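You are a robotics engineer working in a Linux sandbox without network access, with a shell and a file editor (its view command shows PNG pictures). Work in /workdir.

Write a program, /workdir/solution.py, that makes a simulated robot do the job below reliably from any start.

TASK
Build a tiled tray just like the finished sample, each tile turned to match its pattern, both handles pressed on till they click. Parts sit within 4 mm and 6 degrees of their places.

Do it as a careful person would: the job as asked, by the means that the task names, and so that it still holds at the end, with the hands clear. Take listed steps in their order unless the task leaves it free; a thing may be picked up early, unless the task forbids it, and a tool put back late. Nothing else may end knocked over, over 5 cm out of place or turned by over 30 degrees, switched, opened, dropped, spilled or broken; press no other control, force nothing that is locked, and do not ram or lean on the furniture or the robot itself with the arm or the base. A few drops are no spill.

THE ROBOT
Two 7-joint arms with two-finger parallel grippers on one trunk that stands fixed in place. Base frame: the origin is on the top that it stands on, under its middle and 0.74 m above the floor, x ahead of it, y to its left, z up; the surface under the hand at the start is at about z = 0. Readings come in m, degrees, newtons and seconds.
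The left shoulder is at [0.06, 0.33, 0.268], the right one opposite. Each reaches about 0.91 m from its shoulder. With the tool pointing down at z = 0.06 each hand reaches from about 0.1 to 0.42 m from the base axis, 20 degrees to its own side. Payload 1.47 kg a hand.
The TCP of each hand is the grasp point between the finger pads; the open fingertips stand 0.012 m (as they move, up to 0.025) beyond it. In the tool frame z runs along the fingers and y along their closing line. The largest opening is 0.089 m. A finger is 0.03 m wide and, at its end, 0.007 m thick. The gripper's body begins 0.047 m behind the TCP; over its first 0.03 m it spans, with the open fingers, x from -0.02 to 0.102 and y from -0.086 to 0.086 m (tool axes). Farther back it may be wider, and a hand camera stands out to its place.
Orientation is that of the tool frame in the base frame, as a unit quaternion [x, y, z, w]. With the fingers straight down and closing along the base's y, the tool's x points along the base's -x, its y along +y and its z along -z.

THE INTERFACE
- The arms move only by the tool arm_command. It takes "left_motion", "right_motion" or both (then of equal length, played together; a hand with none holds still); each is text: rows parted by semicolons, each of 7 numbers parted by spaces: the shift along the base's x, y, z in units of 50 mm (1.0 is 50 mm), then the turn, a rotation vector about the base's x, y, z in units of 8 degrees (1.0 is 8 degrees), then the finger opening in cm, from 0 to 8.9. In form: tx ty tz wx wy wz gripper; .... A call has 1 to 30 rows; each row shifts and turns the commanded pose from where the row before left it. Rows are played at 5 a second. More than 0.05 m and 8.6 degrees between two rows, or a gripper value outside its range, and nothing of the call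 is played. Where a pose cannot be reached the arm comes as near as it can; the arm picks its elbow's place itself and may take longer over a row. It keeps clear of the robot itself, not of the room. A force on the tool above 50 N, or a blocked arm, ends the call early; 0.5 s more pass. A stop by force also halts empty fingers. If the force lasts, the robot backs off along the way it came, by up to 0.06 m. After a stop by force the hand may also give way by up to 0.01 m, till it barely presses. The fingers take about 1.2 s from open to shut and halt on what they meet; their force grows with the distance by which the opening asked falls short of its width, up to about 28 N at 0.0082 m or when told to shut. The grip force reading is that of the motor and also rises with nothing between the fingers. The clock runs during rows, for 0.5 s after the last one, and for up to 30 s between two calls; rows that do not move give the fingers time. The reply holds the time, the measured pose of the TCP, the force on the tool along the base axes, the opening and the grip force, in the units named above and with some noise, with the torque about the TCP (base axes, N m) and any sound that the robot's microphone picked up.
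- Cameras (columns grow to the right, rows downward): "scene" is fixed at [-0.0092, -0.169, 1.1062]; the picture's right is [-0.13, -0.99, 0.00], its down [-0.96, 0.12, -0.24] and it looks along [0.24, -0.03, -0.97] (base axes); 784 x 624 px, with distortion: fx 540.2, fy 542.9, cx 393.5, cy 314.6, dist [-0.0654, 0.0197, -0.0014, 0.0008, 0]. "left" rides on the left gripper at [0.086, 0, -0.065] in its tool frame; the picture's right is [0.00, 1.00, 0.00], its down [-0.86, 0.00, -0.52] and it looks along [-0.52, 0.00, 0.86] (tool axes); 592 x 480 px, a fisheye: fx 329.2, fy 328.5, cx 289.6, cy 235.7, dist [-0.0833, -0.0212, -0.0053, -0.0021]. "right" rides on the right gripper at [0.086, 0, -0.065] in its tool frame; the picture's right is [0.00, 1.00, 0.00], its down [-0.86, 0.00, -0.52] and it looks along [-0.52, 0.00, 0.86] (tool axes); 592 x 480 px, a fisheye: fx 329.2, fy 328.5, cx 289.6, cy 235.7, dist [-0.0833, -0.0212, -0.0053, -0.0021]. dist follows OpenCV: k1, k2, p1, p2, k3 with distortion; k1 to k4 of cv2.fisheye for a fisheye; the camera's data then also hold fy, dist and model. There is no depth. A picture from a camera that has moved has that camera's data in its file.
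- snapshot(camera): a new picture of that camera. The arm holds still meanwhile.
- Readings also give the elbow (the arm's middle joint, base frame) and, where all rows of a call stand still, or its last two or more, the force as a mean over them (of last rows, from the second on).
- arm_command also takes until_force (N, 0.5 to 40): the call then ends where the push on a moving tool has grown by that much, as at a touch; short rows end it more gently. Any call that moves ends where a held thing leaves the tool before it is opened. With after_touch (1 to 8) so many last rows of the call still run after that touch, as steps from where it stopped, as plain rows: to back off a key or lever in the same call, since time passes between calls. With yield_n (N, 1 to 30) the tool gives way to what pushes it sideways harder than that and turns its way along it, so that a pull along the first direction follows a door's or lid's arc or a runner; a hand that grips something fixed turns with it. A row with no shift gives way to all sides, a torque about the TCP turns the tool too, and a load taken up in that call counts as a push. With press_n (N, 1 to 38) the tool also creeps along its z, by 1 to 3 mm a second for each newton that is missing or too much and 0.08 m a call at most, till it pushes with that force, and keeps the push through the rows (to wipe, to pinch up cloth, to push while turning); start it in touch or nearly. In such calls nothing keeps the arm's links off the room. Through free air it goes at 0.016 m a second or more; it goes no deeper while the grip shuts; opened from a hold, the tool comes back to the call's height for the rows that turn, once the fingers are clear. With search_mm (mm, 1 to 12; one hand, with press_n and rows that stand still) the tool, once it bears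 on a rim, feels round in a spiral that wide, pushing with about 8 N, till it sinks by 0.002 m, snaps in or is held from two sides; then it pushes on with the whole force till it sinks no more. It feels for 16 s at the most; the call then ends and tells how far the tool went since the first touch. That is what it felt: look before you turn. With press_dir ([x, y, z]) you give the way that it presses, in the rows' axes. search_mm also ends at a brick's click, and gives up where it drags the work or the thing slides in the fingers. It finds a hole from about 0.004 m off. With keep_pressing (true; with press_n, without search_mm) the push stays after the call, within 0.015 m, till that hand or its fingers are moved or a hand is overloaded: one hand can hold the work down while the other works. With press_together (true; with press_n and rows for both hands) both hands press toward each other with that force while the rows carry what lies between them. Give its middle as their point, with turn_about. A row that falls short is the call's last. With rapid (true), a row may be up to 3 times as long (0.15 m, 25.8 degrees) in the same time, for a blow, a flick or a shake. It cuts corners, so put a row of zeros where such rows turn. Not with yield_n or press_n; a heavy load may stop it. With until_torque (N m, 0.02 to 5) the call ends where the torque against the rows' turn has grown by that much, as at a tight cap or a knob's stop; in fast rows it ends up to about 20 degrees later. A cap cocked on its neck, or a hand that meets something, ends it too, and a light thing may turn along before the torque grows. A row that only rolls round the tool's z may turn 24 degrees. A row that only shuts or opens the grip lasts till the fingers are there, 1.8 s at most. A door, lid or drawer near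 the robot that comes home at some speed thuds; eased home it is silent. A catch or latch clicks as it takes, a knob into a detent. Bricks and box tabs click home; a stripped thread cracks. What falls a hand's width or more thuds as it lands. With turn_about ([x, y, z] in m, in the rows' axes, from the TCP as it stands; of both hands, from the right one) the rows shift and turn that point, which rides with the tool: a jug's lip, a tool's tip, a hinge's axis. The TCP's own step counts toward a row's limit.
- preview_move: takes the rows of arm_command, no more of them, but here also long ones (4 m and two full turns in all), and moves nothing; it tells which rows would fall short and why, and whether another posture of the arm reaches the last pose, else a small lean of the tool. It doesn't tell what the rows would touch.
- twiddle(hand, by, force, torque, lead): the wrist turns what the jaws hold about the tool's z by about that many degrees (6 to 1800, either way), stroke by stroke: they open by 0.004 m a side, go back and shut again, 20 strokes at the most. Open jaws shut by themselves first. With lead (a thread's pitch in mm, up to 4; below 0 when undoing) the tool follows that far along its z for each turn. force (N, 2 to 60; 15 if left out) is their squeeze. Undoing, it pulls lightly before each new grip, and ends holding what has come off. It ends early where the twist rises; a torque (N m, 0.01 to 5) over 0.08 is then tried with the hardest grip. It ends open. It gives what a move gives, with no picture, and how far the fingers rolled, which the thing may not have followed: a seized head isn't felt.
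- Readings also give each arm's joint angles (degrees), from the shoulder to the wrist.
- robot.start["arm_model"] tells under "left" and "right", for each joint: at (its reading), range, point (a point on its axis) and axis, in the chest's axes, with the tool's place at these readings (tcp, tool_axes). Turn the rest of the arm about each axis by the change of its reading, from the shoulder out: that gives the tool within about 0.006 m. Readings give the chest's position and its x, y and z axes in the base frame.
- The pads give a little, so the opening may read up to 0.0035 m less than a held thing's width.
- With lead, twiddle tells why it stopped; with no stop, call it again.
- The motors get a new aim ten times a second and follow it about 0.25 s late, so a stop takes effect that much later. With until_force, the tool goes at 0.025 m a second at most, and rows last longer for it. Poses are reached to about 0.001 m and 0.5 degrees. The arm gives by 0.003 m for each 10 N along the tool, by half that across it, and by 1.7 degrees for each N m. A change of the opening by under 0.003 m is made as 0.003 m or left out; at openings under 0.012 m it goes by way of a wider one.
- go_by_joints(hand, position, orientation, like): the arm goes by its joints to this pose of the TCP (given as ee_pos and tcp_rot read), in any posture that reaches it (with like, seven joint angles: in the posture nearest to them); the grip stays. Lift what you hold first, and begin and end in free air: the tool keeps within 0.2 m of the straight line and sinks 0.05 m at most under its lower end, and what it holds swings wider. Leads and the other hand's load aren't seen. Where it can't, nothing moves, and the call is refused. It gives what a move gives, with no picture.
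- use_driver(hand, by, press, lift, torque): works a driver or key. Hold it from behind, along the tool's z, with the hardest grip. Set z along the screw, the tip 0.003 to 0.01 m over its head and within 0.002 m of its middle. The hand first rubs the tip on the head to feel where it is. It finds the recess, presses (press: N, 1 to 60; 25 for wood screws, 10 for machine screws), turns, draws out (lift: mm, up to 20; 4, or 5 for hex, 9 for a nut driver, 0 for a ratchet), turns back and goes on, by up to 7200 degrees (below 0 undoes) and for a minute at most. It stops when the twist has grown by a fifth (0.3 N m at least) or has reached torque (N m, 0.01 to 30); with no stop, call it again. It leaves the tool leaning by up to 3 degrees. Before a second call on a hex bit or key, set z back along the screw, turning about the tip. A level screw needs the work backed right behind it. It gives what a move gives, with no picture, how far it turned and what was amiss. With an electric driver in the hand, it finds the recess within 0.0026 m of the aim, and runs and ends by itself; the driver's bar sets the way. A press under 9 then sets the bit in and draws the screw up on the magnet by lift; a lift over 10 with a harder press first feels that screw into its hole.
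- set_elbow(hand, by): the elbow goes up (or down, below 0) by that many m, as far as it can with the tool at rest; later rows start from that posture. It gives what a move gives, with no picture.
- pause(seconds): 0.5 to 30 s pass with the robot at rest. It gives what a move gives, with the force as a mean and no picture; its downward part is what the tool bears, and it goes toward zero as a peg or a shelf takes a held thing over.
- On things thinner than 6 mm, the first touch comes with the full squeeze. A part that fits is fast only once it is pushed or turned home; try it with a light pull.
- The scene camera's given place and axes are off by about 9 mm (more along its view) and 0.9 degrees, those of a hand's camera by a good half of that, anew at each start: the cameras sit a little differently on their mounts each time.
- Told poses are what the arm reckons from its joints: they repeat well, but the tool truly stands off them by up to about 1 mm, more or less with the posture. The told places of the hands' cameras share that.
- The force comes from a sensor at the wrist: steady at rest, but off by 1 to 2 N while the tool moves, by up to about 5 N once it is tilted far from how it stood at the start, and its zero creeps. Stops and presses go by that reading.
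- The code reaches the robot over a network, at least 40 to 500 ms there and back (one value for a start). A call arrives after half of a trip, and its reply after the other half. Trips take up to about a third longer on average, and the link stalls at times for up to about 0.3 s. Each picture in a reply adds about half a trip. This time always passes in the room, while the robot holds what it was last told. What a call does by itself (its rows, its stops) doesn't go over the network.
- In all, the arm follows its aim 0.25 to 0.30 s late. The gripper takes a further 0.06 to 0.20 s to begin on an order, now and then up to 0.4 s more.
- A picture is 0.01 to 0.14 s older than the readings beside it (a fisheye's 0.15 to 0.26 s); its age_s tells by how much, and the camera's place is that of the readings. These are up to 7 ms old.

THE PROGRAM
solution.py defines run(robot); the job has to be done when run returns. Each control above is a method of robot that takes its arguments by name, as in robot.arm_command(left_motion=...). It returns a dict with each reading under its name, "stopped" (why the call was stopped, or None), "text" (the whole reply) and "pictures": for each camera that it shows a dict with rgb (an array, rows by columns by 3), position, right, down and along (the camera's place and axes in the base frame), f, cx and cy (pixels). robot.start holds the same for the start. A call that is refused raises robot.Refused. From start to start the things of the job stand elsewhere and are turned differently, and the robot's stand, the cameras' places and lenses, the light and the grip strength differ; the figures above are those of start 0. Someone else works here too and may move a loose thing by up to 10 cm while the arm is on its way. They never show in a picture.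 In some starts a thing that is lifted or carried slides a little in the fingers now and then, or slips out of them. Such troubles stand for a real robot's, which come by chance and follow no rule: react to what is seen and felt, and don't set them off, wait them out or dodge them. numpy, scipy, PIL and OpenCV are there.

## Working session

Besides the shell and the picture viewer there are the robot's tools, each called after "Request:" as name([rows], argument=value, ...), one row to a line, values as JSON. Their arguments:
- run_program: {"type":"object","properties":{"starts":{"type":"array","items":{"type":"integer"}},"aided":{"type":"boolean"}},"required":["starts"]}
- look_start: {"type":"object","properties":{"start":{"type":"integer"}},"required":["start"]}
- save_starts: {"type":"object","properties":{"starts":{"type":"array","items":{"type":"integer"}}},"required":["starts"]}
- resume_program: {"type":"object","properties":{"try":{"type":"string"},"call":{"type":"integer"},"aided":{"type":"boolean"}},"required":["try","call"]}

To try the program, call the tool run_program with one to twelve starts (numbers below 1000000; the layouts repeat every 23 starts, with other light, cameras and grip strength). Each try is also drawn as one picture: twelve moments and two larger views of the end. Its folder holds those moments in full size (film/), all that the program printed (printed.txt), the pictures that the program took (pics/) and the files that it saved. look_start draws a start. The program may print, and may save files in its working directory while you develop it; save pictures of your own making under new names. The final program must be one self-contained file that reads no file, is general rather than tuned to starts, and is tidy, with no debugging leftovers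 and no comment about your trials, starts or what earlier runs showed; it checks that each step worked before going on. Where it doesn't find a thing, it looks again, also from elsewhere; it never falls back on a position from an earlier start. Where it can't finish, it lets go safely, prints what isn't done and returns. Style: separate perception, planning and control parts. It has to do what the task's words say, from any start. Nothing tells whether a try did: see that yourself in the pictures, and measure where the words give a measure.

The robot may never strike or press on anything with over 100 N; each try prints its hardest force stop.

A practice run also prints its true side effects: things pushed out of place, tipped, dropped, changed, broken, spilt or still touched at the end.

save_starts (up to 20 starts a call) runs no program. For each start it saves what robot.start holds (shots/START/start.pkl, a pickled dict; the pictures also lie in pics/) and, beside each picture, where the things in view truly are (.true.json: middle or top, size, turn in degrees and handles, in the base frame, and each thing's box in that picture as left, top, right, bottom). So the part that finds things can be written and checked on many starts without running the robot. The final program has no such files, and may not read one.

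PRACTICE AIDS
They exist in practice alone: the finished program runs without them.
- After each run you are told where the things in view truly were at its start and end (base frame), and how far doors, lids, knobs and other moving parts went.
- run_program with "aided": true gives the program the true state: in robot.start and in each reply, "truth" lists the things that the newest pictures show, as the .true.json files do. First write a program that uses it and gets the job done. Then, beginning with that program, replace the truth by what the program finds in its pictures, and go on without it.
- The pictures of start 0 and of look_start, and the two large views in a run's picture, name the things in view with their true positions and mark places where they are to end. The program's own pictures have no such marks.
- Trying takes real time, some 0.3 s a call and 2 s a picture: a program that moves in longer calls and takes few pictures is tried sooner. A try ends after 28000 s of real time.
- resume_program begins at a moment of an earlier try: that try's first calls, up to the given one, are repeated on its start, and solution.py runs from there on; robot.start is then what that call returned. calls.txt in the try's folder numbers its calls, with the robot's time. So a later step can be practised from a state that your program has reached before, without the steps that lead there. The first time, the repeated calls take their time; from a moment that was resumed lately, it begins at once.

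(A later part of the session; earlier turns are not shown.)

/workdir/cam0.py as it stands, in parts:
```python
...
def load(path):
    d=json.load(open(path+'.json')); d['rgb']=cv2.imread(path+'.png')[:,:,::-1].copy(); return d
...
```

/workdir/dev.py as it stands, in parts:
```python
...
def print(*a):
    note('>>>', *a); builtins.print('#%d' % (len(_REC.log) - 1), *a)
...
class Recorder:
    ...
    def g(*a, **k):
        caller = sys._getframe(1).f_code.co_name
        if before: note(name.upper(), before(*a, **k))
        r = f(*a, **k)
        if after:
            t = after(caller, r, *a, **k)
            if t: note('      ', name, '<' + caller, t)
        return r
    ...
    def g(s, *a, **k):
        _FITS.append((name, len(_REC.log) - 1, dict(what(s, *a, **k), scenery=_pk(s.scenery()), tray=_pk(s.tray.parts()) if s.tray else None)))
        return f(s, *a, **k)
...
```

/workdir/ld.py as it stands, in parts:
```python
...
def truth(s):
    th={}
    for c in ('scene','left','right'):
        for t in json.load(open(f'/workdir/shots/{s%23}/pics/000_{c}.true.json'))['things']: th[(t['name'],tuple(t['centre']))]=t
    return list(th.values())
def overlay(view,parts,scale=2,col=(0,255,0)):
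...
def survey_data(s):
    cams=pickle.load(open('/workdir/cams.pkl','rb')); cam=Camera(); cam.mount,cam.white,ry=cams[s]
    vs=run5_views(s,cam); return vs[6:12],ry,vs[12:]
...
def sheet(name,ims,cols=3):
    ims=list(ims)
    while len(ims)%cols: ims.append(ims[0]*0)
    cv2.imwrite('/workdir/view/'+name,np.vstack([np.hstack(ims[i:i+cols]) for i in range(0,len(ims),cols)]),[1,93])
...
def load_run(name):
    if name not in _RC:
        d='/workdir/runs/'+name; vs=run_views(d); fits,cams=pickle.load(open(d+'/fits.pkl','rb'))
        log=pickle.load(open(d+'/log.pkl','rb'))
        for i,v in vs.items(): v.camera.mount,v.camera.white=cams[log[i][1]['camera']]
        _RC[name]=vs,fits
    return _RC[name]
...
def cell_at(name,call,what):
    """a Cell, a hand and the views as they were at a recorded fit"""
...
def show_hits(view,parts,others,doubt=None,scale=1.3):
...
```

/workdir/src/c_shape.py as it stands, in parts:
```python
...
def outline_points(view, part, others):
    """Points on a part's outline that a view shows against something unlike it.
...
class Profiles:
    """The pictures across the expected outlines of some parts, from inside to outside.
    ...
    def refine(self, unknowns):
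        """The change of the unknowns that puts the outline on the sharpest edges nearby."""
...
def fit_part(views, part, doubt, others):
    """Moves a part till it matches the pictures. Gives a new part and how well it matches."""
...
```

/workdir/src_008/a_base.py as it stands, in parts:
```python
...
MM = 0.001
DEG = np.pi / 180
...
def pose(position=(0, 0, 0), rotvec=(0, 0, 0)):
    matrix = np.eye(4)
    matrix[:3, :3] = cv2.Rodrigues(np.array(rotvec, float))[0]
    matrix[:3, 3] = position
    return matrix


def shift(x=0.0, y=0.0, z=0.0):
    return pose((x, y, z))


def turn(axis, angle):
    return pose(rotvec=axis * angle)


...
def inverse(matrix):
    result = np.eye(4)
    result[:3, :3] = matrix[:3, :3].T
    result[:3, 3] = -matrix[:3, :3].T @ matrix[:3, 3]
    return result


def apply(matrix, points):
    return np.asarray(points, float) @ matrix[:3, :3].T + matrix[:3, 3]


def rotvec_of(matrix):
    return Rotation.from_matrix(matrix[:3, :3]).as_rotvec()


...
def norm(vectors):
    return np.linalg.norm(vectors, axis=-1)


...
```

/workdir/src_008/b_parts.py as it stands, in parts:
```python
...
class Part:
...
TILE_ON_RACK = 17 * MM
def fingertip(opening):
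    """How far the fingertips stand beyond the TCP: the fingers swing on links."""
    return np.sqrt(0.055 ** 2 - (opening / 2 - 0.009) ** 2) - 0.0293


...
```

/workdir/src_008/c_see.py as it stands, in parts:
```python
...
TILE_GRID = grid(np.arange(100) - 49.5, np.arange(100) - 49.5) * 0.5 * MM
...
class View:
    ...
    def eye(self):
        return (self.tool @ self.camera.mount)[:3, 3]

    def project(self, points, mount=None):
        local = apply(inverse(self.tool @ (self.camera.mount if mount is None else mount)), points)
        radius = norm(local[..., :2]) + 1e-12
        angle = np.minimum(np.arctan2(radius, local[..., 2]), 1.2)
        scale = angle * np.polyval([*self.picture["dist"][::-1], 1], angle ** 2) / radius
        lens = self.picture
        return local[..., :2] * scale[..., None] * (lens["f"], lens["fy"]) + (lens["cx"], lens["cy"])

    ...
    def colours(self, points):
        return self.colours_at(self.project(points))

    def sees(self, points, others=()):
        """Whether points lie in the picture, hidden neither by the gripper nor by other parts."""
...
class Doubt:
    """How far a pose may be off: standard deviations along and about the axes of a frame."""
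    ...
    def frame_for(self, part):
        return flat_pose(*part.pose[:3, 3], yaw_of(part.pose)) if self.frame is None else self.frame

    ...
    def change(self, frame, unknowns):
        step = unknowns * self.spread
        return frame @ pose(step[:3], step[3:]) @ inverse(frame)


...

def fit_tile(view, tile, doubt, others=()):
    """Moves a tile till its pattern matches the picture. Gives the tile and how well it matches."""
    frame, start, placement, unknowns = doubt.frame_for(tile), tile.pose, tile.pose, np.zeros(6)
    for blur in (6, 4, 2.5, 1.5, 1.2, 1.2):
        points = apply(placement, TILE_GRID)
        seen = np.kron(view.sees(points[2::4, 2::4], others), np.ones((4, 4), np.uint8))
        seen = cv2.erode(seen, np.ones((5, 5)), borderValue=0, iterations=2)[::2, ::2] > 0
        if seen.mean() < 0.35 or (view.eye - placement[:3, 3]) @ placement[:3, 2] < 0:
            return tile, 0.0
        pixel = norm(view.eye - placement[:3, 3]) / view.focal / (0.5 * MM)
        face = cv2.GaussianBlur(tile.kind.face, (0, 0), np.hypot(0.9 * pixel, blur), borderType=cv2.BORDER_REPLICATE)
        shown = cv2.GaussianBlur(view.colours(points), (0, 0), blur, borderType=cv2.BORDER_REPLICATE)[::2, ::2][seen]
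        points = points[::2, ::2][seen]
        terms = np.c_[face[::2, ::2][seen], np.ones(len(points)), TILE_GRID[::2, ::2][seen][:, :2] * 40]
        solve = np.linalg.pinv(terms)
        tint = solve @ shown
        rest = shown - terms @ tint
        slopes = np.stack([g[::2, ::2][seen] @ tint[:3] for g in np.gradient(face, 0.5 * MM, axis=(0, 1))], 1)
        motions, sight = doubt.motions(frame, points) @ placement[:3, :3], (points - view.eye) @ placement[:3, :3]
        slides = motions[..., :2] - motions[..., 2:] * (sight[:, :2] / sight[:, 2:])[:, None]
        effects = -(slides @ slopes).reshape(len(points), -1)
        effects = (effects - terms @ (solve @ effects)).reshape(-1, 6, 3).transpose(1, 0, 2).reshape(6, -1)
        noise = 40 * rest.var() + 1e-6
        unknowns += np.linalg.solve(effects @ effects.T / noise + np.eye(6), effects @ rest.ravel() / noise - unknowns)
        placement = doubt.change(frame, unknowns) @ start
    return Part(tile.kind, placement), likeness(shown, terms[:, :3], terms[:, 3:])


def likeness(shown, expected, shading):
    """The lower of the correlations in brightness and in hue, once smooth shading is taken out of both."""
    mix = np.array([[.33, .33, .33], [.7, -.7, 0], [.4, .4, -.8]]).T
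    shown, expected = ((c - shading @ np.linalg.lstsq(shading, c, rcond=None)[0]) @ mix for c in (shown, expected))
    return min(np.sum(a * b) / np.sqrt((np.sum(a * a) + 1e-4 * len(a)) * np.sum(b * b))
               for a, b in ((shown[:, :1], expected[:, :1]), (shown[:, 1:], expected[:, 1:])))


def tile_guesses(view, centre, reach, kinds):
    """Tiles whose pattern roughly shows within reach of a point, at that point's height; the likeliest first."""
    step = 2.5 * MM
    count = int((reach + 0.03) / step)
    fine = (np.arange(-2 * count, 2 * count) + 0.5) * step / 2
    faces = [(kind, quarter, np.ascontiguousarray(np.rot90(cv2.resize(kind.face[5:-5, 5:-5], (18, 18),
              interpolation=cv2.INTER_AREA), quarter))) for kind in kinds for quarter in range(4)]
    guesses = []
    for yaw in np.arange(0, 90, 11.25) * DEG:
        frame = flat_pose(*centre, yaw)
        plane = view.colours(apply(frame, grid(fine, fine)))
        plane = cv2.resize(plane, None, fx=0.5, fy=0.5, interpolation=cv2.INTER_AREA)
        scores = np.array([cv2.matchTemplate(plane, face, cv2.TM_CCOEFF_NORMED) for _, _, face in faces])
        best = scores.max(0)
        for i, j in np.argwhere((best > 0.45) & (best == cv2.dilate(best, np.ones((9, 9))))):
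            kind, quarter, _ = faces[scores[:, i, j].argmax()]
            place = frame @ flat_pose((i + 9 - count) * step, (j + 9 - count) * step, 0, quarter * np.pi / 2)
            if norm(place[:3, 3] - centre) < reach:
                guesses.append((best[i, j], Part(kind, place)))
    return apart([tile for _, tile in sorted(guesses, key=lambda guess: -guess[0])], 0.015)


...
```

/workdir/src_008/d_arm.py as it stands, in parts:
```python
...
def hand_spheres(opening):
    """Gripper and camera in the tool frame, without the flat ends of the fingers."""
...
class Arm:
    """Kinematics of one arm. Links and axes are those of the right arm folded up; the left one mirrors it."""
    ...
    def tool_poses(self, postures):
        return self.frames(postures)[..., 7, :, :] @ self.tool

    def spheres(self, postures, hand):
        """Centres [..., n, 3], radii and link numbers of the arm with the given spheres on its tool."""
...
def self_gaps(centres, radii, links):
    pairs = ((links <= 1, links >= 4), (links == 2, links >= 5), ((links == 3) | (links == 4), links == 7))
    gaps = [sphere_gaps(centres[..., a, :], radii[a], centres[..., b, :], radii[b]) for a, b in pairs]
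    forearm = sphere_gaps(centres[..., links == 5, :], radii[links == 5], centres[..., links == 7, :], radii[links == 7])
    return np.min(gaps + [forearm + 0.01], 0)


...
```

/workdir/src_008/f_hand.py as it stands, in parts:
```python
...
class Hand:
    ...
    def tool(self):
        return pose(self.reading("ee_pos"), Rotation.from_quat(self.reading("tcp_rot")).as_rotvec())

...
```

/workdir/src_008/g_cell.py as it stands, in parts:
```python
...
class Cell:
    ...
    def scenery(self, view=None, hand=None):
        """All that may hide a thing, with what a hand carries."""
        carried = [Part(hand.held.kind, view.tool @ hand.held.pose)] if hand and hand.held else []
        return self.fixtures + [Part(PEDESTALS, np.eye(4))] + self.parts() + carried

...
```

```bash
cd /workdir && python t30.py 008_start14 008_start22 | cut -c10- | awk 'NR%2==0' ; cat > t31.py <<'EOF'
exec(open('/workdir/ld.py').read())
for run in sys.argv[1:]:
    vs,fits=load_run(run); out=[]
    for n,call,f in fits:
        if n=='measure_held':
            c,h,views=cell_at(run,call,n); v=views[0]; o=''
            frame=v.tool@shift(z=fingertip(h.held_width)-.005)
            for d in (Doubt((2, 0.5, 1), (.3, 1, 0.3), frame), Doubt((6, 0.5, 4), (.6, 6, 0.5), frame)):
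                p,m=fit_part([v],Part(h.held.kind,v.tool@h.held.pose),d,c.scenery()); q=inverse(v.tool)@p.pose
                o+=' | m%.2f %s %s'%(m,(q[:3,3]*1e3).round(1),(rotvec_of(q@inverse(h.held.pose))/DEG).round(1))
            print(run[9:],call,h.held.kind.name[:6],'z%.0f'%(v.tool[2,3]*1e3),o)
EOF
python t31.py 008_start20 008_start9; python t31.py 008_start14 | awk 'NR%3==0'
```

```text
14 42 n1 long r m1.00 [ 319.6 -206.7    7.9] 173.72 0.0s
14 50 n1 long r m1.00 [ 322.4 -206.9    8. ] 173.49 0.0s
14 58 n1 long r m1.00 [ 322.3 -207.5    7.9] 173.39 0.0s
14 66 n1 long r m1.00 [ 322.2 -206.8    7.9] 173.48 0.0s
14 74 n1 long r m1.00 [ 322.9 -206.2    8. ] 173.49 0.0s
14 82 n1 long r m1.00 [ 322.5 -207.2    7.9] 173.25 0.0s
14 90 n1 long r m1.00 [ 322.4 -206.9    7.9] 173.30 0.0s
14 98 n1 long r m1.00 [ 322.4 -207.     7.9] 173.27 0.0s
14 106 n1 long r m1.00 [ 322.6 -207.1    7.9] 173.33 0.0s
14 114 n1 long r m1.00 [ 322.9 -207.1    7.9] 173.58 0.0s
14 122 n1 long r m1.00 [ 322.7 -207.     7.9] 173.33 0.0s
14 135 n1 - m1.00 [ 319.3 -205.6    7.7] 173.57 0.0s
14 151 n1 long r m1.00 [ 331.  -204.2    7.8] -167.71 0.1s
14 197 n8 - m0.88 [ 328.7 -203.2    8.1] -167.88 0.9s
14 251 n8 - m0.90 [ 329.3 -202.5    7.7] -168.11 0.3s
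14 289 n8 - m0.87 [ 330.2 -202.5    7.8] -168.11 0.9s
22 139 n8 - m0.98 [ 311.2 -342.4    7.8] 87.37 0.1s
20 41 long r z94  | m1.00 [-25.7  -0.2  21.8] [-0.   0.3  0.2] | m1.00 [-25.7  -0.2  21.7] [-0.1  0.3  0.2]
20 43 long r z76  | m0.99 [-25.7  -0.3  21.8] [-0.   0.1  0.1] | m0.99 [-25.7  -0.3  21.5] [-0.1 -0.1  0.1]
20 47 long r z40  | m0.97 [-25.7  -0.3  22. ] [-0.   0.1  0. ] | m0.97 [-25.7  -0.2  22. ] [-0.   0.1  0. ]
20 57 long r z86  | m1.00 [-26.   -0.3  21.5] [0.  0.2 0.2] | m1.00 [-26.   -0.4  21.3] [0.  0.  0.2]
20 126 long r z95  | m1.00 [-25.1  -0.   22.4] [-0.1  0.2  0.3] | m1.00 [-25.1   0.1  24.9] [-0.1  1.2  0.4]
20 127 long r z95  | m1.00 [-25.    0.5  22.9] [-0.1  0.1  0.1] | m1.00 [-25.    0.6  27.3] [-0.1  2.7 -0. ]
20 164 long r z94  | m0.99 [-24.9  -0.3  21.6] [-0.  -0.1  0.3] | m0.99 [-24.5  -0.5  26.2] [-0.1 -1.7  0.4]
20 166 long r z77  | m0.97 [-24.9  -0.7  22.3] [ 0.  -0.  -0.1] | m0.94 [-25.   -0.6  24.1] [ 0.   1.  -0.2]
20 170 long r z47  | m0.99 [-24.9  -0.3  22.6] [-0.  -0.1  0.2] | m0.98 [-24.2  -0.2  22.6] [ 0.1 -3.3  0.3]
20 172 long r z77  | m1.00 [-24.8  -0.3  23. ] [ 0.  -0.2  0.1] | m0.96 [-24.5  -0.3  24.4] [ 0.  -1.4  0.1]
20 176 long r z47  | m1.00 [-25.    0.2  23.5] [ 0.  -0.1 -0. ] | m1.00 [-24.4   0.3  23.7] [ 0.  -2.3 -0.1]
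20 178 long r z79  | m1.00 [-24.7  -0.2  24.1] [ 0.  -0.3  0.1] | m0.97 [-24.7  -0.3  25.4] [ 0.  -0.3  0.2]
20 182 long r z47  | m1.00 [-25.    0.2  24.5] [-0.  -0.1  0.1] | m1.00 [-24.5   0.2  24.6] [-0.  -2.   0.1]
20 184 long r z81  | m1.00 [-24.8  -0.3  24.9] [0.  0.  0.1] | m1.00 [-24.9  -0.4  26.1] [0.  0.7 0.2]
20 188 long r z46  | m1.00 [-25.    0.1  25.1] [ 0.  -0.1 -0. ] | m1.00 [-24.7   0.1  25.1] [ 0.  -1.2 -0. ]
20 199 corner z87  | m0.88 [ 0.5 -0.2 15.1] [-0.  -0.4  0.1] | m0.88 [ 0.6 -0.2 15. ] [-0.1 -0.5  0.1]
20 215 border z87  | m0.85 [ 0.4 -0.2 15.6] [-0.1 -0.1  0.1] | m0.85 [ 0.5 -0.3 15.4] [-0.2 -0.1  0.2]
20 230 border z88  | m0.90 [ 1.4 -0.3 14.5] [-0.1  0.4  0.1] | m0.88 [ 3.  -0.4 12.8] [-0.   1.5  0.2]
20 245 corner z87  | m0.92 [ 0.1 -0.1 15.8] [-0.3 -0.6  0.3] | m0.92 [-0.2 -0.1 16.1] [-0.5 -0.9  0.4]
20 260 corner z88  | m0.89 [ 0.2 -0.3 15.8] [-0.1 -0.5  0.1] | m0.89 [-0.1 -0.2 16.1] [-0.2 -0.8  0.2]
9 38 long r z94  | m0.93 [-26.1  -0.   21.6] [-0.   0.2  0.2] | m0.93 [-26.1  -0.1  22.1] [-0.   0.5  0.2]
9 40 long r z75  | m0.84 [-26.1  -0.   22. ] [-0.   0.4  0.2] | m0.85 [-26.1   0.1  23.3] [-0.   1.1  0.1]
9 42 long r z100  | m0.97 [-26.1   0.   21.8] [-0.   0.3  0.1] | m0.96 [-26.1   0.   22.7] [0.  0.9 0.1]
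9 79 long r z94  | m0.95 [-25.8  -0.1  21. ] [-0.1 -0.1  0.3] | m0.95 [-25.8  -0.1  21.8] [-0.1  0.2  0.3]
9 81 long r z74  | m0.89 [-25.8  -0.2  21.2] [-0.   0.1  0.2] | m0.89 [-25.8  -0.1  22.7] [-0.   0.8  0.2]
9 83 long r z100  | m0.98 [-25.8  -0.2  21.2] [-0.   0.   0.2] | m0.98 [-25.8  -0.1  22. ] [-0.1  0.4  0.2]
9 119 long r z94  | m0.93 [-25.6  -0.1  21.5] [-0.1  0.2  0.3] | m0.93 [-25.6  -0.1  22.2] [-0.1  0.6  0.3]
9 121 long r z75  | m0.86 [-25.6  -0.2  21.6] [-0.   0.2  0.2] | m0.87 [-25.6  -0.1  22.6] [-0.1  0.7  0.1]
9 123 long r z100  | m0.96 [-25.6  -0.1  21.5] [-0.1  0.2  0.2] | m0.96 [-25.6  -0.1  22.1] [-0.1  0.5  0.2]
9 159 long r z93  | m0.99 [-25.7  -0.2  21.2] [0.1 0.2 0.3] | m0.98 [-25.7  -0.4  20.4] [ 0.4 -0.2  0.4]
9 161 long r z74  | m0.99 [-25.6  -0.3  21.3] [0.1 0.  0.1] | m0.97 [-25.6  -0.5  20.1] [ 0.4 -0.5  0.2]
9 165 long r z39  | m0.97 [-25.6  -0.4  21.5] [0.1 0.1 0.1] | m0.94 [-25.6  -0.7  20.9] [0.6 0.1 0.2]
9 176 long r z94  | m1.00 [-25.6  -0.1  21.8] [0.  0.3 0.3] | m1.00 [-25.6  -0.1  22. ] [0.1 0.4 0.3]
9 178 long r z75  | m1.00 [-25.6  -0.2  21.7] [0.  0.1 0.1] | m1.00 [-25.6  -0.2  21.9] [0.1 0.2 0.1]
14 46 long r z75  | m1.00 [-25.6   0.3  21.3] [ 0.1 -0.1 -0.3] | m1.00 [-25.6   0.2  19.1] [ 0.1 -0.9 -0.3]
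14 58 long r z74  | m1.00 [-25.6   0.5  21.2] [ 0.   0.1 -0.2] | m1.00 [-25.7   0.5  20.3] [ 0.   0.1 -0.2]
14 70 long r z75  | m1.00 [-25.7   0.6  21.1] [ 0.   0.2 -0.1] | m1.00 [-25.7   0.6  20.6] [ 0.   0.1 -0.2]
14 82 long r z75  | m1.00 [-25.7   0.7  21.1] [ 0.   0.1 -0.1] | m1.00 [-25.7   0.7  20.7] [-0.   0.1 -0.1]
14 94 long r z75  | m1.00 [-25.7   0.7  21. ] [ 0.   0.2 -0.1] | m1.00 [-25.7   0.7  20.6] [-0.   0.1 -0.1]
14 106 long r z75  | m1.00 [-25.7   0.7  21. ] [ 0.   0.2 -0.1] | m1.00 [-25.7   0.7  20.8] [-0.   0.2 -0.1]
14 118 long r z76  | m1.00 [-25.7   0.7  21. ] [-0.   0.1 -0.1] | m1.00 [-25.7   0.7  20.8] [-0.1  0.1 -0.1]
14 130 long r z39  | m1.00 [-25.6   0.7  21. ] [ 0.  0. -0.] | m1.00 [-25.6   0.7  21. ] [ 0.   0.1 -0. ]
14 157 long r z45  | m0.99 [-26.2   0.2  26.7] [ 0.1  0.  -0. ] | m0.96 [-26.2   0.2  27.4] [ 0.5  0.3 -0.1]
14 222 corner z86  | m0.69 [ 0.2  0.2 16.3] [ 0.  -0.5 -0.1] | m0.74 [-2.9  0.1 19.4] [ 0.  -3.3 -0.3]
14 262 corner z100  | m0.94 [-1.1  0.5 16.5] [-0.  -0.1 -0.2] | m0.94 [-1.2  0.5 16.6] [-0.1 -0.2 -0.3]
```

```bash
cd /workdir && cat > t32.py <<'EOF'
exec(open('/workdir/ld.py').read())
ims=[]
for call in (126,164,170):
    c,h,views=cell_at('008_start20',call,'measure_held'); v=views[0]
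    frame=v.tool@shift(z=fingertip(h.held_width)-.005); p=Part(h.held.kind,v.tool@h.held.pose)
    for k in range(5):
        p,m=fit_part([v],p,Doubt((6, 0.5, 4), (.6, 6, 0.5), frame),c.scenery()); q=inverse(v.tool)@p.pose
        print(call,' | m%.2f %s %s'%(m,(q[:3,3]*1e3).round(1),(rotvec_of(q@inverse(h.held.pose))/DEG).round(1)))
    ims.append(overlay(v,[p],2)[:,400:800])
sheet('a.jpg',ims,3)
EOF
python t32.py
```

```text
126  | m1.00 [-25.1   0.1  24.9] [-0.1  1.2  0.4]
126  | m1.00 [-25.    0.4  26.4] [-0.2  1.7  0.3]
126  | m1.00 [-25.    0.6  27.7] [-0.2  2.3  0.2]
126  | m1.00 [-25.    0.7  28.3] [-0.2  2.7  0.1]
126  | m1.00 [-25.    0.9  29.4] [-0.3  3.5 -0. ]
164  | m0.99 [-24.5  -0.5  26.2] [-0.1 -1.7  0.4]
164  | m0.94 [-24.5  -0.6  28.3] [-0.  -0.6  0.4]
164  | m0.94 [-24.5  -0.6  28.5] [-0.  -0.5  0.4]
164  | m0.93 [-24.5  -0.6  28.7] [-0.  -0.4  0.4]
164  | m0.93 [-24.5  -0.6  28.8] [-0.  -0.4  0.4]
170  | m0.98 [-24.2  -0.2  22.6] [ 0.1 -3.3  0.3]
170  | m1.00 [-24.   -0.   22.9] [-0.  -3.9  0.2]
170  | m1.00 [-23.9   0.3  23.2] [-0.2 -4.4  0.2]
170  | m1.00 [-23.8   0.3  23.6] [-0.2 -4.5  0.2]
170  | m1.00 [-23.8   0.3  24. ] [-0.2 -4.6  0.2]
```

View /workdir/view/a.jpg

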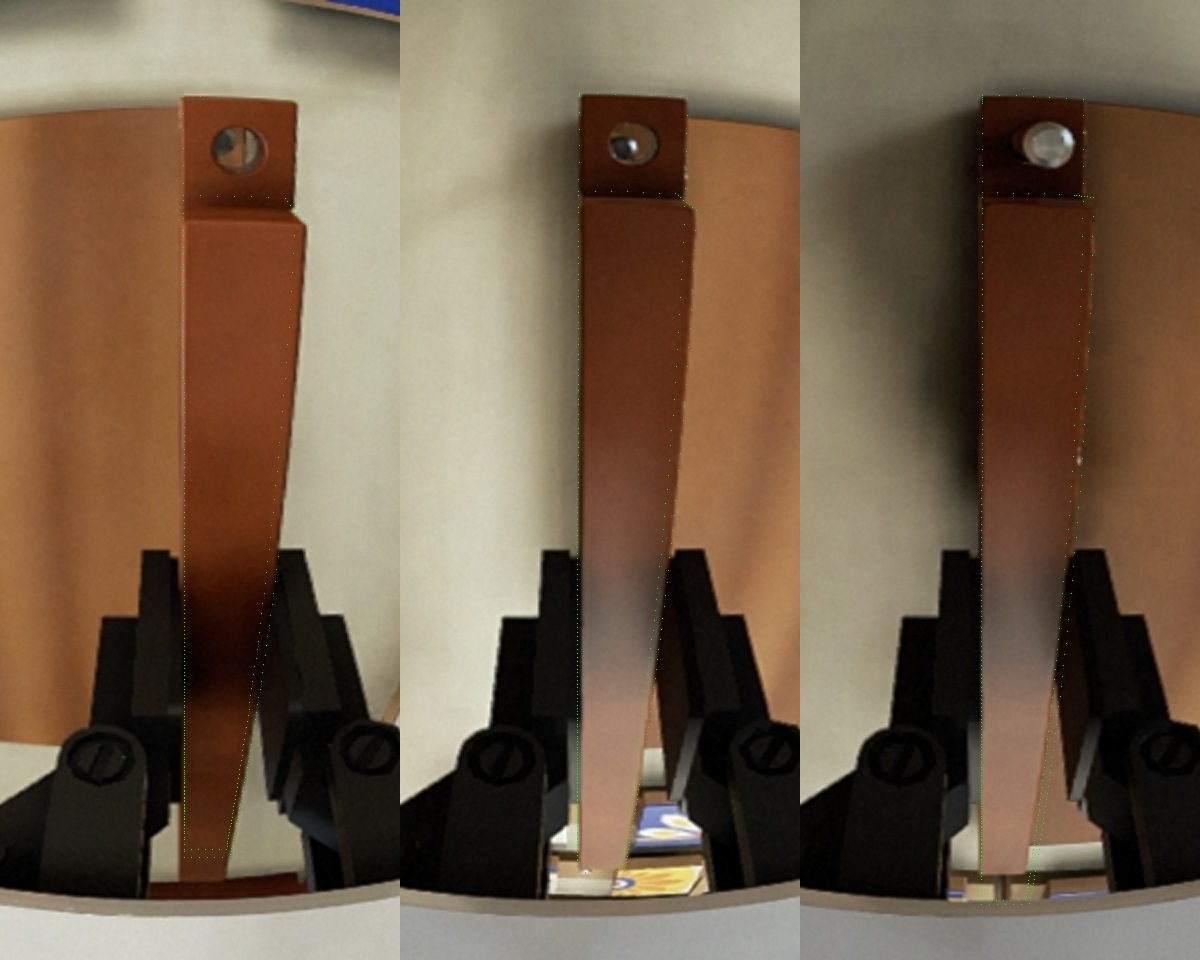

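```bash
cd /workdir && cat > t32.py <<'EOF'
exec(open('/workdir/ld.py').read())
ims=[]
for call in (126,164,170):
    c,h,views=cell_at('008_start20',call,'measure_held'); v=views[0]
    frame=v.tool@shift(z=fingertip(h.held_width)-.005); p=Part(h.held.kind,v.tool@h.held.pose); d=Doubt((6, 0.5, 4), (.6, 6, 0.5), frame)
    ims.append(show_hits(v,[p],c.scenery(),d,2)[:,400:800])
    if call==126:
        pr=Profiles([v],[p],c.scenery(),d,frame,3,0); P,N,B=outline_points(v,p,c.scenery())
        ev=pr.slopes*pr.steps*np.exp(-(pr.offsets/3)**2)
        for i in range(0,len(P),4): print(v.project(P[i]).round(),N[i].round(2),B[i],pr.offsets[ev[i].argmax()],pr.noise[i],pr.effects[i].round(1))
sheet('a.jpg',ims,3)
EOF
python t32.py
```

```text
[345. 107.] [0.57 0.82 0.  ] True 1.5 0.5 [15.4  1.1  0.  -0.   0.3  1.2]
[326. 379.] [0.98 0.09 0.19] True -1.5 0.5 [ 0.   1.1 -1.7  0.2 -1.6 -0.7]
[344. 231.] [0.98 0.09 0.19] True 0.5 0.5 [ 0.   1.7 -2.6  0.2  2.7  1.2]
[348. 184.] [0.98 0.09 0.19] True 0.5 0.5 [ 0.   1.8 -2.8  0.3  3.9  1.7]
[351. 133.] [0.98 0.09 0.19] True 1.5 0.5 [ 0.   1.9 -2.9  0.3  5.3  2.3]
[288. 145.] [-1.   -0.09  0.01] False -2.0 0.5 [ 0.  -1.9 -0.  -0.3  0.1 -2.2]
[289. 196.] [-1.   -0.09  0.01] False -1.5 0.5 [ 0.  -1.8 -0.  -0.3  0.  -1.6]
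[289. 241.] [-1.   -0.09  0.01] False -2.5 0.5 [ 0.  -1.7 -0.  -0.3  0.  -1.1]
[345.  94.] [0.98 0.09 0.17] True 2.0 0.5 [ 0.   1.7 -2.4 -0.1  4.9  2.4]
[343.  51.] [-0.09  1.    0.05] True 1.5 0.5 [19.   0.  -0.5 -0.   1.7 -0.2]
[320.  50.] [-0.09  1.    0.05] True 1.5 0.5 [19.1  0.  -0.5 -0.   1.7 -0. ]
[297.  49.] [-0.09  1.    0.05] True 2.0 0.5 [19.2  0.  -0.5  0.   1.7  0.2]
[288.  79.] [-1.   -0.09  0.01] False -3.0 0.5 [ 0.  -1.8 -0.   0.1  0.1 -2.6]
[288. 128.] [-1.   -0.09  0.01] False -2.0 0.5 [ 0.  -1.8 -0.   0.1  0.1 -2.1]
[289. 176.] [-1.   -0.09  0.01] False -1.5 0.5 [ 0.  -1.7 -0.   0.1  0.  -1.6]
[289. 219.] [-1.   -0.09  0.01] False -1.5 0.5 [ 0.  -1.6 -0.   0.   0.  -1.1]
[289. 257.] [-1.   -0.09  0.01] False -2.0 0.5 [ 0.  -1.5 -0.   0.   0.  -0.6]
```

```bash
cd /workdir && cat > t32.py <<'EOF'
exec(open('/workdir/ld.py').read())
c,h,views=cell_at('008_start20',126,'measure_held'); v=views[0]
frame=v.tool@shift(z=fingertip(h.held_width)-.005); p=Part(h.held.kind,v.tool@h.held.pose); d=Doubt((6, 0.5, 4), (.6, 6, 0.5), frame)
u=np.zeros(6)
for st in (.0007,0,0,0,0,0):
    q=Part(p.kind,d.change(frame,u)@p.pose); pr=Profiles([v],[q],c.scenery(),d,frame,3,st); u=u+pr.refine(u); print(u*d.spread*np.r_[[1e3]*3,[1/DEG]*3])
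P,N,B=outline_points(v,q,c.scenery())
ev=pr.slopes*pr.steps*np.exp(-(pr.offsets/3)**2)
for i in range(0,len(P),2): print(v.project(P[i]).round(),N[i].round(1),B[i],pr.offsets[ev[i].argmax()],'%.2f %.2f'%(pr.steps[i,ev[i].argmax()],pr.slopes[i,ev[i].argmax()]),pr.effects[i].round(1))
EOF
python t32.py
```

```text
[ 0.49  0.17  2.12 -0.02  1.35  0.31]
[ 0.63  0.27  2.56 -0.18  1.06  0.38]
[ 0.59  0.28  2.52 -0.15  1.19  0.35]
[ 0.62  0.29  2.55 -0.15  1.    0.39]
[ 0.59  0.32  2.66 -0.17  1.21  0.35]
[ 0.59  0.31  2.79 -0.15  1.36  0.35]
[347. 105.] [0.6 0.8 0. ] True -1.0 1.00 0.32 [14.8  1.1 -0.2 -0.1  1.1  1.2]
[291. 104.] [-1.  -0.1 -0. ] False -0.5 1.00 0.08 [ 0.1 -1.6  0.1  0.4 -0.1 -2.1]
[291. 127.] [-1.  -0.1 -0. ] False -1.0 1.00 0.14 [ 0.1 -1.6  0.1  0.4 -0.1 -1.8]
[291. 149.] [-1.  -0.1 -0. ] False -1.0 1.00 0.14 [ 0.1 -1.5  0.1  0.4 -0.1 -1.6]
[291. 171.] [-1.  -0.1 -0. ] False -1.0 1.00 0.19 [ 0.1 -1.5  0.1  0.4 -0.1 -1.3]
[291. 192.] [-1.  -0.1 -0. ] False -1.0 1.00 0.17 [ 0.1 -1.5  0.1  0.4 -0.1 -1.1]
[291. 212.] [-1.  -0.1 -0. ] False 0.0 1.00 0.13 [ 0.1 -1.4  0.1  0.4 -0.  -0.9]
[290. 230.] [-1.  -0.1 -0. ] False -1.0 1.00 0.08 [ 0.1 -1.4  0.1  0.4 -0.  -0.7]
[290. 248.] [-1.  -0.1 -0. ] False -1.0 1.00 0.08 [ 0.1 -1.3  0.1  0.4 -0.  -0.5]
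[324. 379.] [1.  0.1 0.2] True 0.0 1.00 0.17 [-0.1  1.  -1.7  0.1 -1.8 -0.8]
[341. 259.] [1.  0.1 0.2] True 0.0 1.00 0.38 [-0.2  1.5 -2.5  0.2  1.9  0.8]
[343. 239.] [1.  0.1 0.2] True -0.5 1.00 0.33 [-0.2  1.6 -2.6  0.2  2.5  1. ]
[346. 217.] [1.  0.1 0.2] True 0.0 1.00 0.47 [-0.2  1.7 -2.7  0.2  3.1  1.3]
[348. 194.] [1.  0.1 0.2] True 0.0 1.00 0.34 [-0.2  1.7 -2.8  0.2  3.7  1.5]
[350. 170.] [1.  0.1 0.2] True 0.0 1.00 0.38 [-0.2  1.8 -2.9  0.2  4.4  1.8]
[352. 144.] [1.  0.1 0.2] True 0.0 1.00 0.40 [-0.2  1.8 -3.   0.2  5.1  2.1]
[353. 117.] [1.  0.1 0.2] True 0.0 1.00 0.54 [-0.2  1.9 -3.   0.2  5.8  2.4]
[291.  65.] [-1.  -0.1 -0. ] False -0.5 1.00 0.12 [ 0.1 -1.6  0.1  0.4 -0.2 -2.5]
[291.  88.] [-1.  -0.1 -0. ] False -0.5 1.00 0.11 [ 0.1 -1.6  0.1  0.4 -0.1 -2.2]
[291. 111.] [-1.  -0.1 -0. ] False -0.5 1.00 0.08 [ 0.1 -1.6  0.1  0.4 -0.1 -2. ]
[291. 133.] [-1.  -0.1 -0. ] False -1.0 1.00 0.16 [ 0.1 -1.6  0.1  0.4 -0.1 -1.7]
[291. 156.] [-1.  -0.1 -0. ] False -1.0 1.00 0.15 [ 0.1 -1.5  0.1  0.4 -0.1 -1.5]
[291. 177.] [-1.  -0.1 -0. ] False -1.0 1.00 0.19 [ 0.1 -1.5  0.1  0.4 -0.1 -1.3]
[291. 198.] [-1.  -0.1 -0. ] False -1.0 1.00 0.17 [ 0.1 -1.4  0.1  0.4 -0.1 -1. ]
[291. 217.] [-1.  -0.1 -0. ] False 0.0 1.00 0.12 [ 0.1 -1.4  0.1  0.4 -0.  -0.8]
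[290. 235.] [-1.  -0.1 -0. ] False -1.0 1.00 0.09 [ 0.1 -1.4  0.1  0.4 -0.  -0.6]
[290. 252.] [-1.  -0.1 -0. ] False -1.0 1.00 0.08 [ 0.1 -1.3  0.1  0.4 -0.  -0.4]
[347. 104.] [1.  0.1 0.2] True -0.5 1.00 0.40 [-0.2  1.7 -2.5 -0.1  4.8  2.3]
[348.  80.] [1.  0.1 0.2] True -0.5 1.00 0.51 [-0.2  1.7 -2.5 -0.1  5.4  2.5]
[349.  56.] [1.  0.1 0.2] True 0.0 1.00 0.41 [-0.2  1.7 -2.5 -0.1  5.9  2.8]
[339.  49.] [-0.1  1.   0.1] True 0.0 1.00 0.45 [18.8  0.  -0.6 -0.   2.1 -0.2]
[327.  48.] [-0.1  1.   0.1] True 0.0 1.00 0.58 [18.9  0.  -0.6 -0.   2.2 -0.1]
[314.  48.] [-0.1  1.   0.1] True 0.5 1.00 0.35 [19.   0.  -0.6  0.   2.2  0. ]
[301.  48.] [-0.1  1.   0.1] True 0.0 1.00 0.65 [19.   0.  -0.6  0.   2.2  0.1]
```

```bash
cd /workdir && python - <<'EOF'
p='src/c_see.py'; s=open(p).read()
a=s.index('def fit_tile'); b=s.index('def tile_guesses')
new='''def fit_tile(view, tile, doubt, others=()):
    """Moves a tile till its pattern matches the picture. Gives the tile and how well it matches."""
    frame, start, placement, unknowns = doubt.frame_for(tile), tile.pose, tile.pose, np.zeros(6)
    for blur in (6, 4, 2.5, 1.5, 1.2, 1.2):
        points = apply(placement, TILE_GRID)
        seen = np.kron(view.sees(points[2::4, 2::4], others), np.ones((4, 4), np.uint8))
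        seen = cv2.erode(seen, np.ones((5, 5)), borderValue=0, iterations=2)[::2, ::2] > 0
        if seen.mean() < 0.35 or (view.eye - placement[:3, 3]) @ placement[:3, 2] < 0:
            return tile, 0.0
        pixel = norm(view.eye - placement[:3, 3]) / view.focal / (0.5 * MM)
        face = cv2.GaussianBlur(tile.kind.face, (0, 0), np.hypot(0.9 * pixel, blur), borderType=cv2.BORDER_REPLICATE)
        shown = cv2.GaussianBlur(view.colours(points), (0, 0), blur, borderType=cv2.BORDER_REPLICATE)[::2, ::2][seen]
        points, expected = points[::2, ::2][seen], face[::2, ::2][seen]
        x, y = TILE_GRID[::2, ::2][seen][:, :2].T * 40
        shading = np.c_[x * 0 + 1, x, y, x * x, x * y, y * y]
        # Glare on the glaze veils the pattern, so its strength may vary over the tile.
        tinted = expected @ np.linalg.lstsq(np.c_[expected, shading], shown, rcond=None)[0][:3]
        terms = np.c_[expected, shading, tinted.mean(1)[:, None] * shading[:, 1:3]]
        solve = np.linalg.pinv(terms)
        tint = solve @ shown
        rest = shown - terms @ tint
        slopes = np.stack([g[::2, ::2][seen] @ tint[:3] for g in np.gradient(face, 0.5 * MM, axis=(0, 1))], 1)
        motions, sight = doubt.motions(frame, points) @ placement[:3, :3], (points - view.eye) @ placement[:3, :3]
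        slides = motions[..., :2] - motions[..., 2:] * (sight[:, :2] / sight[:, 2:])[:, None]
        effects = -(slides @ slopes).reshape(len(points), -1)
        effects = (effects - terms @ (solve @ effects)).reshape(-1, 6, 3).transpose(1, 0, 2).reshape(6, -1)
        noise = 40 * rest.var() + 1e-6
        unknowns += np.linalg.solve(effects @ effects.T / noise + np.eye(6), effects @ rest.ravel() / noise - unknowns)
        placement = doubt.change(frame, unknowns) @ start
    return Part(tile.kind, placement), likeness(shown, expected, shading)


'''+s[s.index('def likeness'):b]
open('/tmp/fit_new.py','w').write(new)
EOF
cat > t33.py <<'EOF'
exec(open('/workdir/ld.py').read())
old=fit_tile; exec(open('/tmp/fit_new.py').read()); new=fit_tile
for run in ('008_start20','008_start14'):
    vs,fits=load_run(run); out=[]
    for n,call,f in fits:
        if n=='measure_held' and 'tile' in f['held'][0][0]:
            c,h,views=cell_at(run,call,n); v=views[0]; o=''
            frame=v.tool@shift(z=fingertip(h.held_width)-.005)
            for fn in (old,new):
              for d in (Doubt((2, 0.5, 1), (.3, 1, 0.3), frame), Doubt((6, 0.5, 4), (.6, 6, 0.5), frame)):
                p,m=fn(v,Part(h.held.kind,v.tool@h.held.pose),d,[]); q=inverse(v.tool)@p.pose
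                o+=' | m%.2f %s %.1f'%(m,(q[:3,3]*1e3).round(1),(rotvec_of(q@inverse(h.held.pose))/DEG)[1])
            print(run[9:],call,h.held.kind.name[:6],(h.held.pose[:3,3]*1e3).round(1),o)
EOF
python t33.py
```

```text
20 199 corner [ 0.3 -0.  15.3]  | m0.88 [ 0.5 -0.2 15.1] -0.4 | m0.88 [ 0.6 -0.2 15. ] -0.5 | m0.96 [ 0.6 -0.2 15. ] -0.3 | m0.96 [ 0.6 -0.3 15. ] -0.3
20 215 border [-0.2  0.  15.6]  | m0.85 [ 0.4 -0.2 15.6] -0.1 | m0.85 [ 0.5 -0.3 15.4] -0.1 | m0.94 [-0.  -0.2 16. ] -0.2 | m0.95 [-0.2 -0.2 16.2] -0.4
20 230 border [-0.2  0.  15.5]  | m0.90 [ 1.4 -0.3 14.5] 0.4 | m0.88 [ 3.  -0.4 12.8] 1.5 | m0.97 [ 0.6 -0.2 15.2] -0.2 | m0.97 [ 0.7 -0.2 15.2] -0.1
20 245 corner [-0.1 -0.  15.5]  | m0.92 [ 0.1 -0.1 15.8] -0.6 | m0.92 [-0.2 -0.1 16.1] -0.9 | m0.96 [-0.1 -0.2 15.9] -0.4 | m0.96 [-0.2 -0.2 16. ] -0.4
20 260 corner [-0.1  0.  15.7]  | m0.89 [ 0.2 -0.3 15.8] -0.5 | m0.89 [-0.1 -0.2 16.1] -0.8 | m0.95 [ 0.2 -0.3 15.9] -0.2 | m0.95 [ 0.1 -0.2 15.9] -0.3
14 168 corner [-0.1  0.  15.6]  | m0.74 [ 0.1  0.4 15.8] -0.4 | m0.75 [-1.5  0.3 17.7] -2.9 | m0.57 [-0.2  0.5 15.8] 0.2 | m0.58 [-0.5  0.4 16.1] 0.1
14 170 corner [-0.1  0.  15.6]  | m0.73 [ 0.1  0.4 15.9] -0.4 | m0.76 [-1.8  0.3 17.8] -2.6 | m0.56 [-0.2  0.5 15.8] 0.2 | m0.58 [-0.6  0.4 16.1] 0.1
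14 222 corner [ 0.3  0.  15.6]  | m0.69 [ 0.2  0.2 16.3] -0.5 | m0.74 [-2.9  0.1 19.4] -3.3 | m0.51 [ 0.6  0.4 15.6] 0.0 | m0.49 [-0.6  0.3 16.8] -0.7
14 224 corner [ 0.3  0.  15.6]  | m0.68 [ 0.2  0.2 16.3] -0.4 | m0.73 [-2.9  0.1 19.4] -3.2 | m0.50 [ 0.6  0.4 15.6] 0.0 | m0.48 [-0.5  0.3 16.8] -0.7
14 260 corner [-0.2  0.  15.3]  | m0.94 [-0.8  0.4 16.2] -0.3 | m0.94 [-1.2  0.5 16.5] -0.6 | m0.95 [-0.8  0.5 16.1] -0.1 | m0.95 [-0.9  0.5 16.3] -0.2
14 262 corner [-0.8  0.4 16.2]  | m0.94 [-1.1  0.5 16.5] -0.1 | m0.94 [-1.2  0.5 16.6] -0.2 | m0.95 [-1.   0.5 16.3] 0.2 | m0.95 [-0.9  0.5 16.3] 0.2
14 298 corner [ 0.1  0.  16. ]  | m0.68 [-0.2  0.2 16.6] -0.5 | m0.73 [-3.2  0.1 19.7] -4.0 | m0.53 [-0.   0.4 16. ] -0.1 | m0.48 [-1.3  0.3 17.3] -0.9
```

```bash
cd /workdir && sed -i 's/likeness(shown, expected, shading)$/likeness(shown, expected * strength[:, None], shading)/; s/^    return Part(tile.kind, placement), likeness/    strength = np.clip(1 + shading[:, 1:3] @ tint[-2:].mean(1), 0.2, 1.8)\n&/' /tmp/fit_new.py && tail -14 /tmp/fit_new.py | head -6 && python t33.py | cut -c1-12,85- && cat > t34.py <<'EOF'
exec(open('/workdir/ld.py').read())
old=fit_tile; exec(open('/tmp/fit_new.py').read()); new=fit_tile
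R={old:[[],[],[]],new:[[],[],[]]}
for s in (0,6,7,10,14,20,22):
    vs,ry,_=survey_data(s)
    T=[t for t in truth(s) if 'tile' in t['name']]
    for v in vs[:3]:
        for g in tile_guesses(v,np.append(v.eye[:2],TILE_ON_RACK),0.3,TILES):
            t=min(T,key=lambda t:norm(np.array(t['centre'][:2])-g.pose[:2,3])); d=norm(np.array(t['centre'][:2])-g.pose[:2,3])
            for fn in R:
                p,m=fn(v,g,Doubt((5,5,4),(3,3,10)))
                if d<.008 and t['name']==g.kind.name:
                    R[fn][0].append(m)
                    if len(R[fn][0])%4==0:
                        R[fn][2].append(max(fn(v,Part(k,p.pose@turn(Z,q*np.pi/2)),Doubt((5,5,4),(3,3,10)))[1] for k in TILES for q in range(4) if q or k is not g.kind))
                else: R[fn][1].append(m)
for fn in R:
    a,b,c=[np.array(x) for x in R[fn]]; a=a[a>0]
    print(len(a),np.quantile(a,[0,.02,.1,.5]),len(b),np.sort(b)[-5:],np.sort(c)[-5:])
EOF
python t34.py
```

```text
        unknowns += np.linalg.solve(effects @ effects.T / noise + np.eye(6), effects @ rest.ravel() / noise - unknowns)
        placement = doubt.change(frame, unknowns) @ start
    strength = np.clip(1 + shading[:, 1:3] @ tint[-2:].mean(1), 0.2, 1.8)
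    return Part(tile.kind, placement), likeness(shown, expected * strength[:, None], shading)


20 199 corne ] -0.5 | m0.94 [ 0.6 -0.2 15. ] -0.3 | m0.94 [ 0.6 -0.3 15. ] -0.3
20 215 borde4] -0.1 | m0.95 [-0.  -0.2 16. ] -0.2 | m0.95 [-0.2 -0.2 16.2] -0.4
20 230 borde] 1.5 | m0.97 [ 0.6 -0.2 15.2] -0.2 | m0.97 [ 0.7 -0.2 15.2] -0.1
20 245 corne1] -0.9 | m0.96 [-0.1 -0.2 15.9] -0.4 | m0.96 [-0.2 -0.2 16. ] -0.4
20 260 corne1] -0.8 | m0.95 [ 0.2 -0.3 15.9] -0.2 | m0.95 [ 0.1 -0.2 15.9] -0.3
14 168 corne7] -2.9 | m0.58 [-0.2  0.5 15.8] 0.2 | m0.59 [-0.5  0.4 16.1] 0.1
14 170 corne8] -2.6 | m0.58 [-0.2  0.5 15.8] 0.2 | m0.59 [-0.6  0.4 16.1] 0.1
14 222 corne4] -3.3 | m0.53 [ 0.6  0.4 15.6] 0.0 | m0.51 [-0.6  0.3 16.8] -0.7
14 224 corne4] -3.2 | m0.52 [ 0.6  0.4 15.6] 0.0 | m0.50 [-0.5  0.3 16.8] -0.7
14 260 corne5] -0.6 | m0.96 [-0.8  0.5 16.1] -0.1 | m0.96 [-0.9  0.5 16.3] -0.2
14 262 corne6] -0.2 | m0.96 [-1.   0.5 16.3] 0.2 | m0.96 [-0.9  0.5 16.3] 0.2
14 298 corne7] -4.0 | m0.54 [-0.   0.4 16. ] -0.1 | m0.50 [-1.3  0.3 17.3] -0.9
60 [0.78 0.81 0.91 0.96] 994 [0.81 0.86 0.86 0.87 0.87] [0.22 0.23 0.24 0.27 0.28]
59 [0.85 0.9  0.92 0.95] 994 [0.79 0.79 0.8  0.81 0.84] [0.14 0.17 0.17 0.17 0.28]
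```

```bash
cd /workdir && python - <<'EOF'
p='src/c_see.py'; s=open(p).read()
a=s.index('def fit_tile'); b=s.index('def tile_guesses')
new=open('/tmp/fit_new.py').read().replace("    strength = np.clip(1 + shading[:, 1:3] @ tint[-2:].mean(1), 0.2, 1.8)\n","").replace("expected * strength[:, None]","expected")
s=s[:a]+new+s[b:]; open(p,'w').write(s)
EOF
cat > t29b.py <<'EOF'
exec(open('/workdir/ld.py').read())
st=pickle.load(open('shots/0/start.pkl','rb')); arms={s:Arm(s,st['arm_model'][s]) for s in('left','right')}
ok=[];ref=[]
for f in sorted(glob.glob('runs/*/log.pkl')):
    if f<'runs/006' or not any(a in f for a in sys.argv[1:]): continue
    last=None
    for i,(n,kw,r) in enumerate(pickle.load(open(f,'rb'))):
        if n=='go_by_joints':
            h=kw['hand']; a=np.array(last[h+'_joint angles'])*DEG; b=np.array(kw['like'])*DEG; arm=arms[h]
            Q=np.linspace(a,b,40); P=arm.tool_poses(Q)[:,:3,3]; line=np.linspace(P[0],P[-1],40)
            c,ra,l=arm.spheres(Q,hand_spheres(last[h+'_gripper_width'])); g=self_gaps(c,ra,l)
            row=(norm(P-line).max()*1e3,f[5:16],i,(a/DEG).round().astype(int),(b/DEG).round().astype(int),'gap %.0f'%(g.min()*1e3), 'offlike %.0f'%abs(np.array(r[h+'_joint angles'])-b/DEG).max() if not isinstance(r,str) else r[-60:])
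            (ref if isinstance(r,str) else ok).append(row)
        if not isinstance(r,str) and 'right_ee_pos' in r: last=r
print(len(ok),len(ref))
for r in sorted(ok,key=lambda r:-r[0])[:8]: print('ok %.0f'%r[0],*r[1:])
for r in sorted(ref,key=lambda r:r[0])[:8]: print('REF %.0f'%r[0],*r[1:])
EOF
python t29b.py 006 007 008
```

```text
360 29
ok 172 008_start14 198 [ -47  -47   -6  149    5   89 -142] [  47    8    6  112   12   70 -132] gap 79 offlike 2
ok 169 008_start14 3 [  47  -19    1  132    0   67 -132] [-70 -35   0 137   0  79 -90] gap 79 offlike 3
ok 169 007_start14 3 [  47  -19    1  131    0   67 -132] [-70 -35   0 137   0  79 -90] gap 79 offlike 3
ok 150 006_start20 4 [  18   -5   14  110    0   75 -108] [-70 -35   0 137   0  79 -90] gap 79 offlike 3
ok 149 008_start20 4 [  19   -5   12  110    0   75 -108] [-70 -35   0 137   0  79 -90] gap 79 offlike 3
ok 147 008_start22 112 [ 24  -5 -21 110   0  75 -60] [-89 -13  -1 157   0  36   0] gap 79 offlike 3
ok 142 008_start22 5 [-89 -13   1 130   0  63  91] [  5  -5   5 140   0  45 -13] gap 79 offlike 5
ok 131 008_start22 158 [ -2 -26  -1 121   0  85 -55] [-57   0 -33 144   0  36   0] gap 79 offlike 4
REF 206 008_start22 148 [-22  -5 -22 140   0  45 -30] [ 49 -26 -45 160 153 -42 -60] gap 62 it found no way there; nothing moved
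REF 214 008_start22 96 [-45  -5   2 140   0  45 -30] [ 49 -26 -46 160 152 -42 -60] gap 62 it found no way there; nothing moved
REF 218 008_start22 150 [ -4  -5 -27 140   0  45 -37] [ 47 -32 -40 157 154 -52 -60] gap 62 it found no way there; nothing moved
REF 220 008_start22 206 [  6  -5 -14 140   0  45 -72] [ 37 -31 -42 155 154 -52 -71] gap 72 it found no way there; nothing moved
REF 225 008_start22 196 [ 22 -25 -41 140   1  65 -64] [ 40 -24 -48 158 153 -42 -72] gap 72 it found no way there; nothing moved
REF 226 008_start22 57 [ 23  -5  -2 140   0  45 139] [ 64 -33 -40 157 153 -52 138] gap 60 it found no way there; nothing moved
REF 226 008_start22 102 [ 39 -24 -39 140   1  65 -59] [ 49 -26 -46 160 152 -42 -60] gap 62 it found no way there; nothing moved
REF 229 008_start22 100 [ 15 -25 -24 140   0  65 -53] [ 49 -26 -46 160 152 -42 -60] gap 62 it found no way there; nothing moved
```

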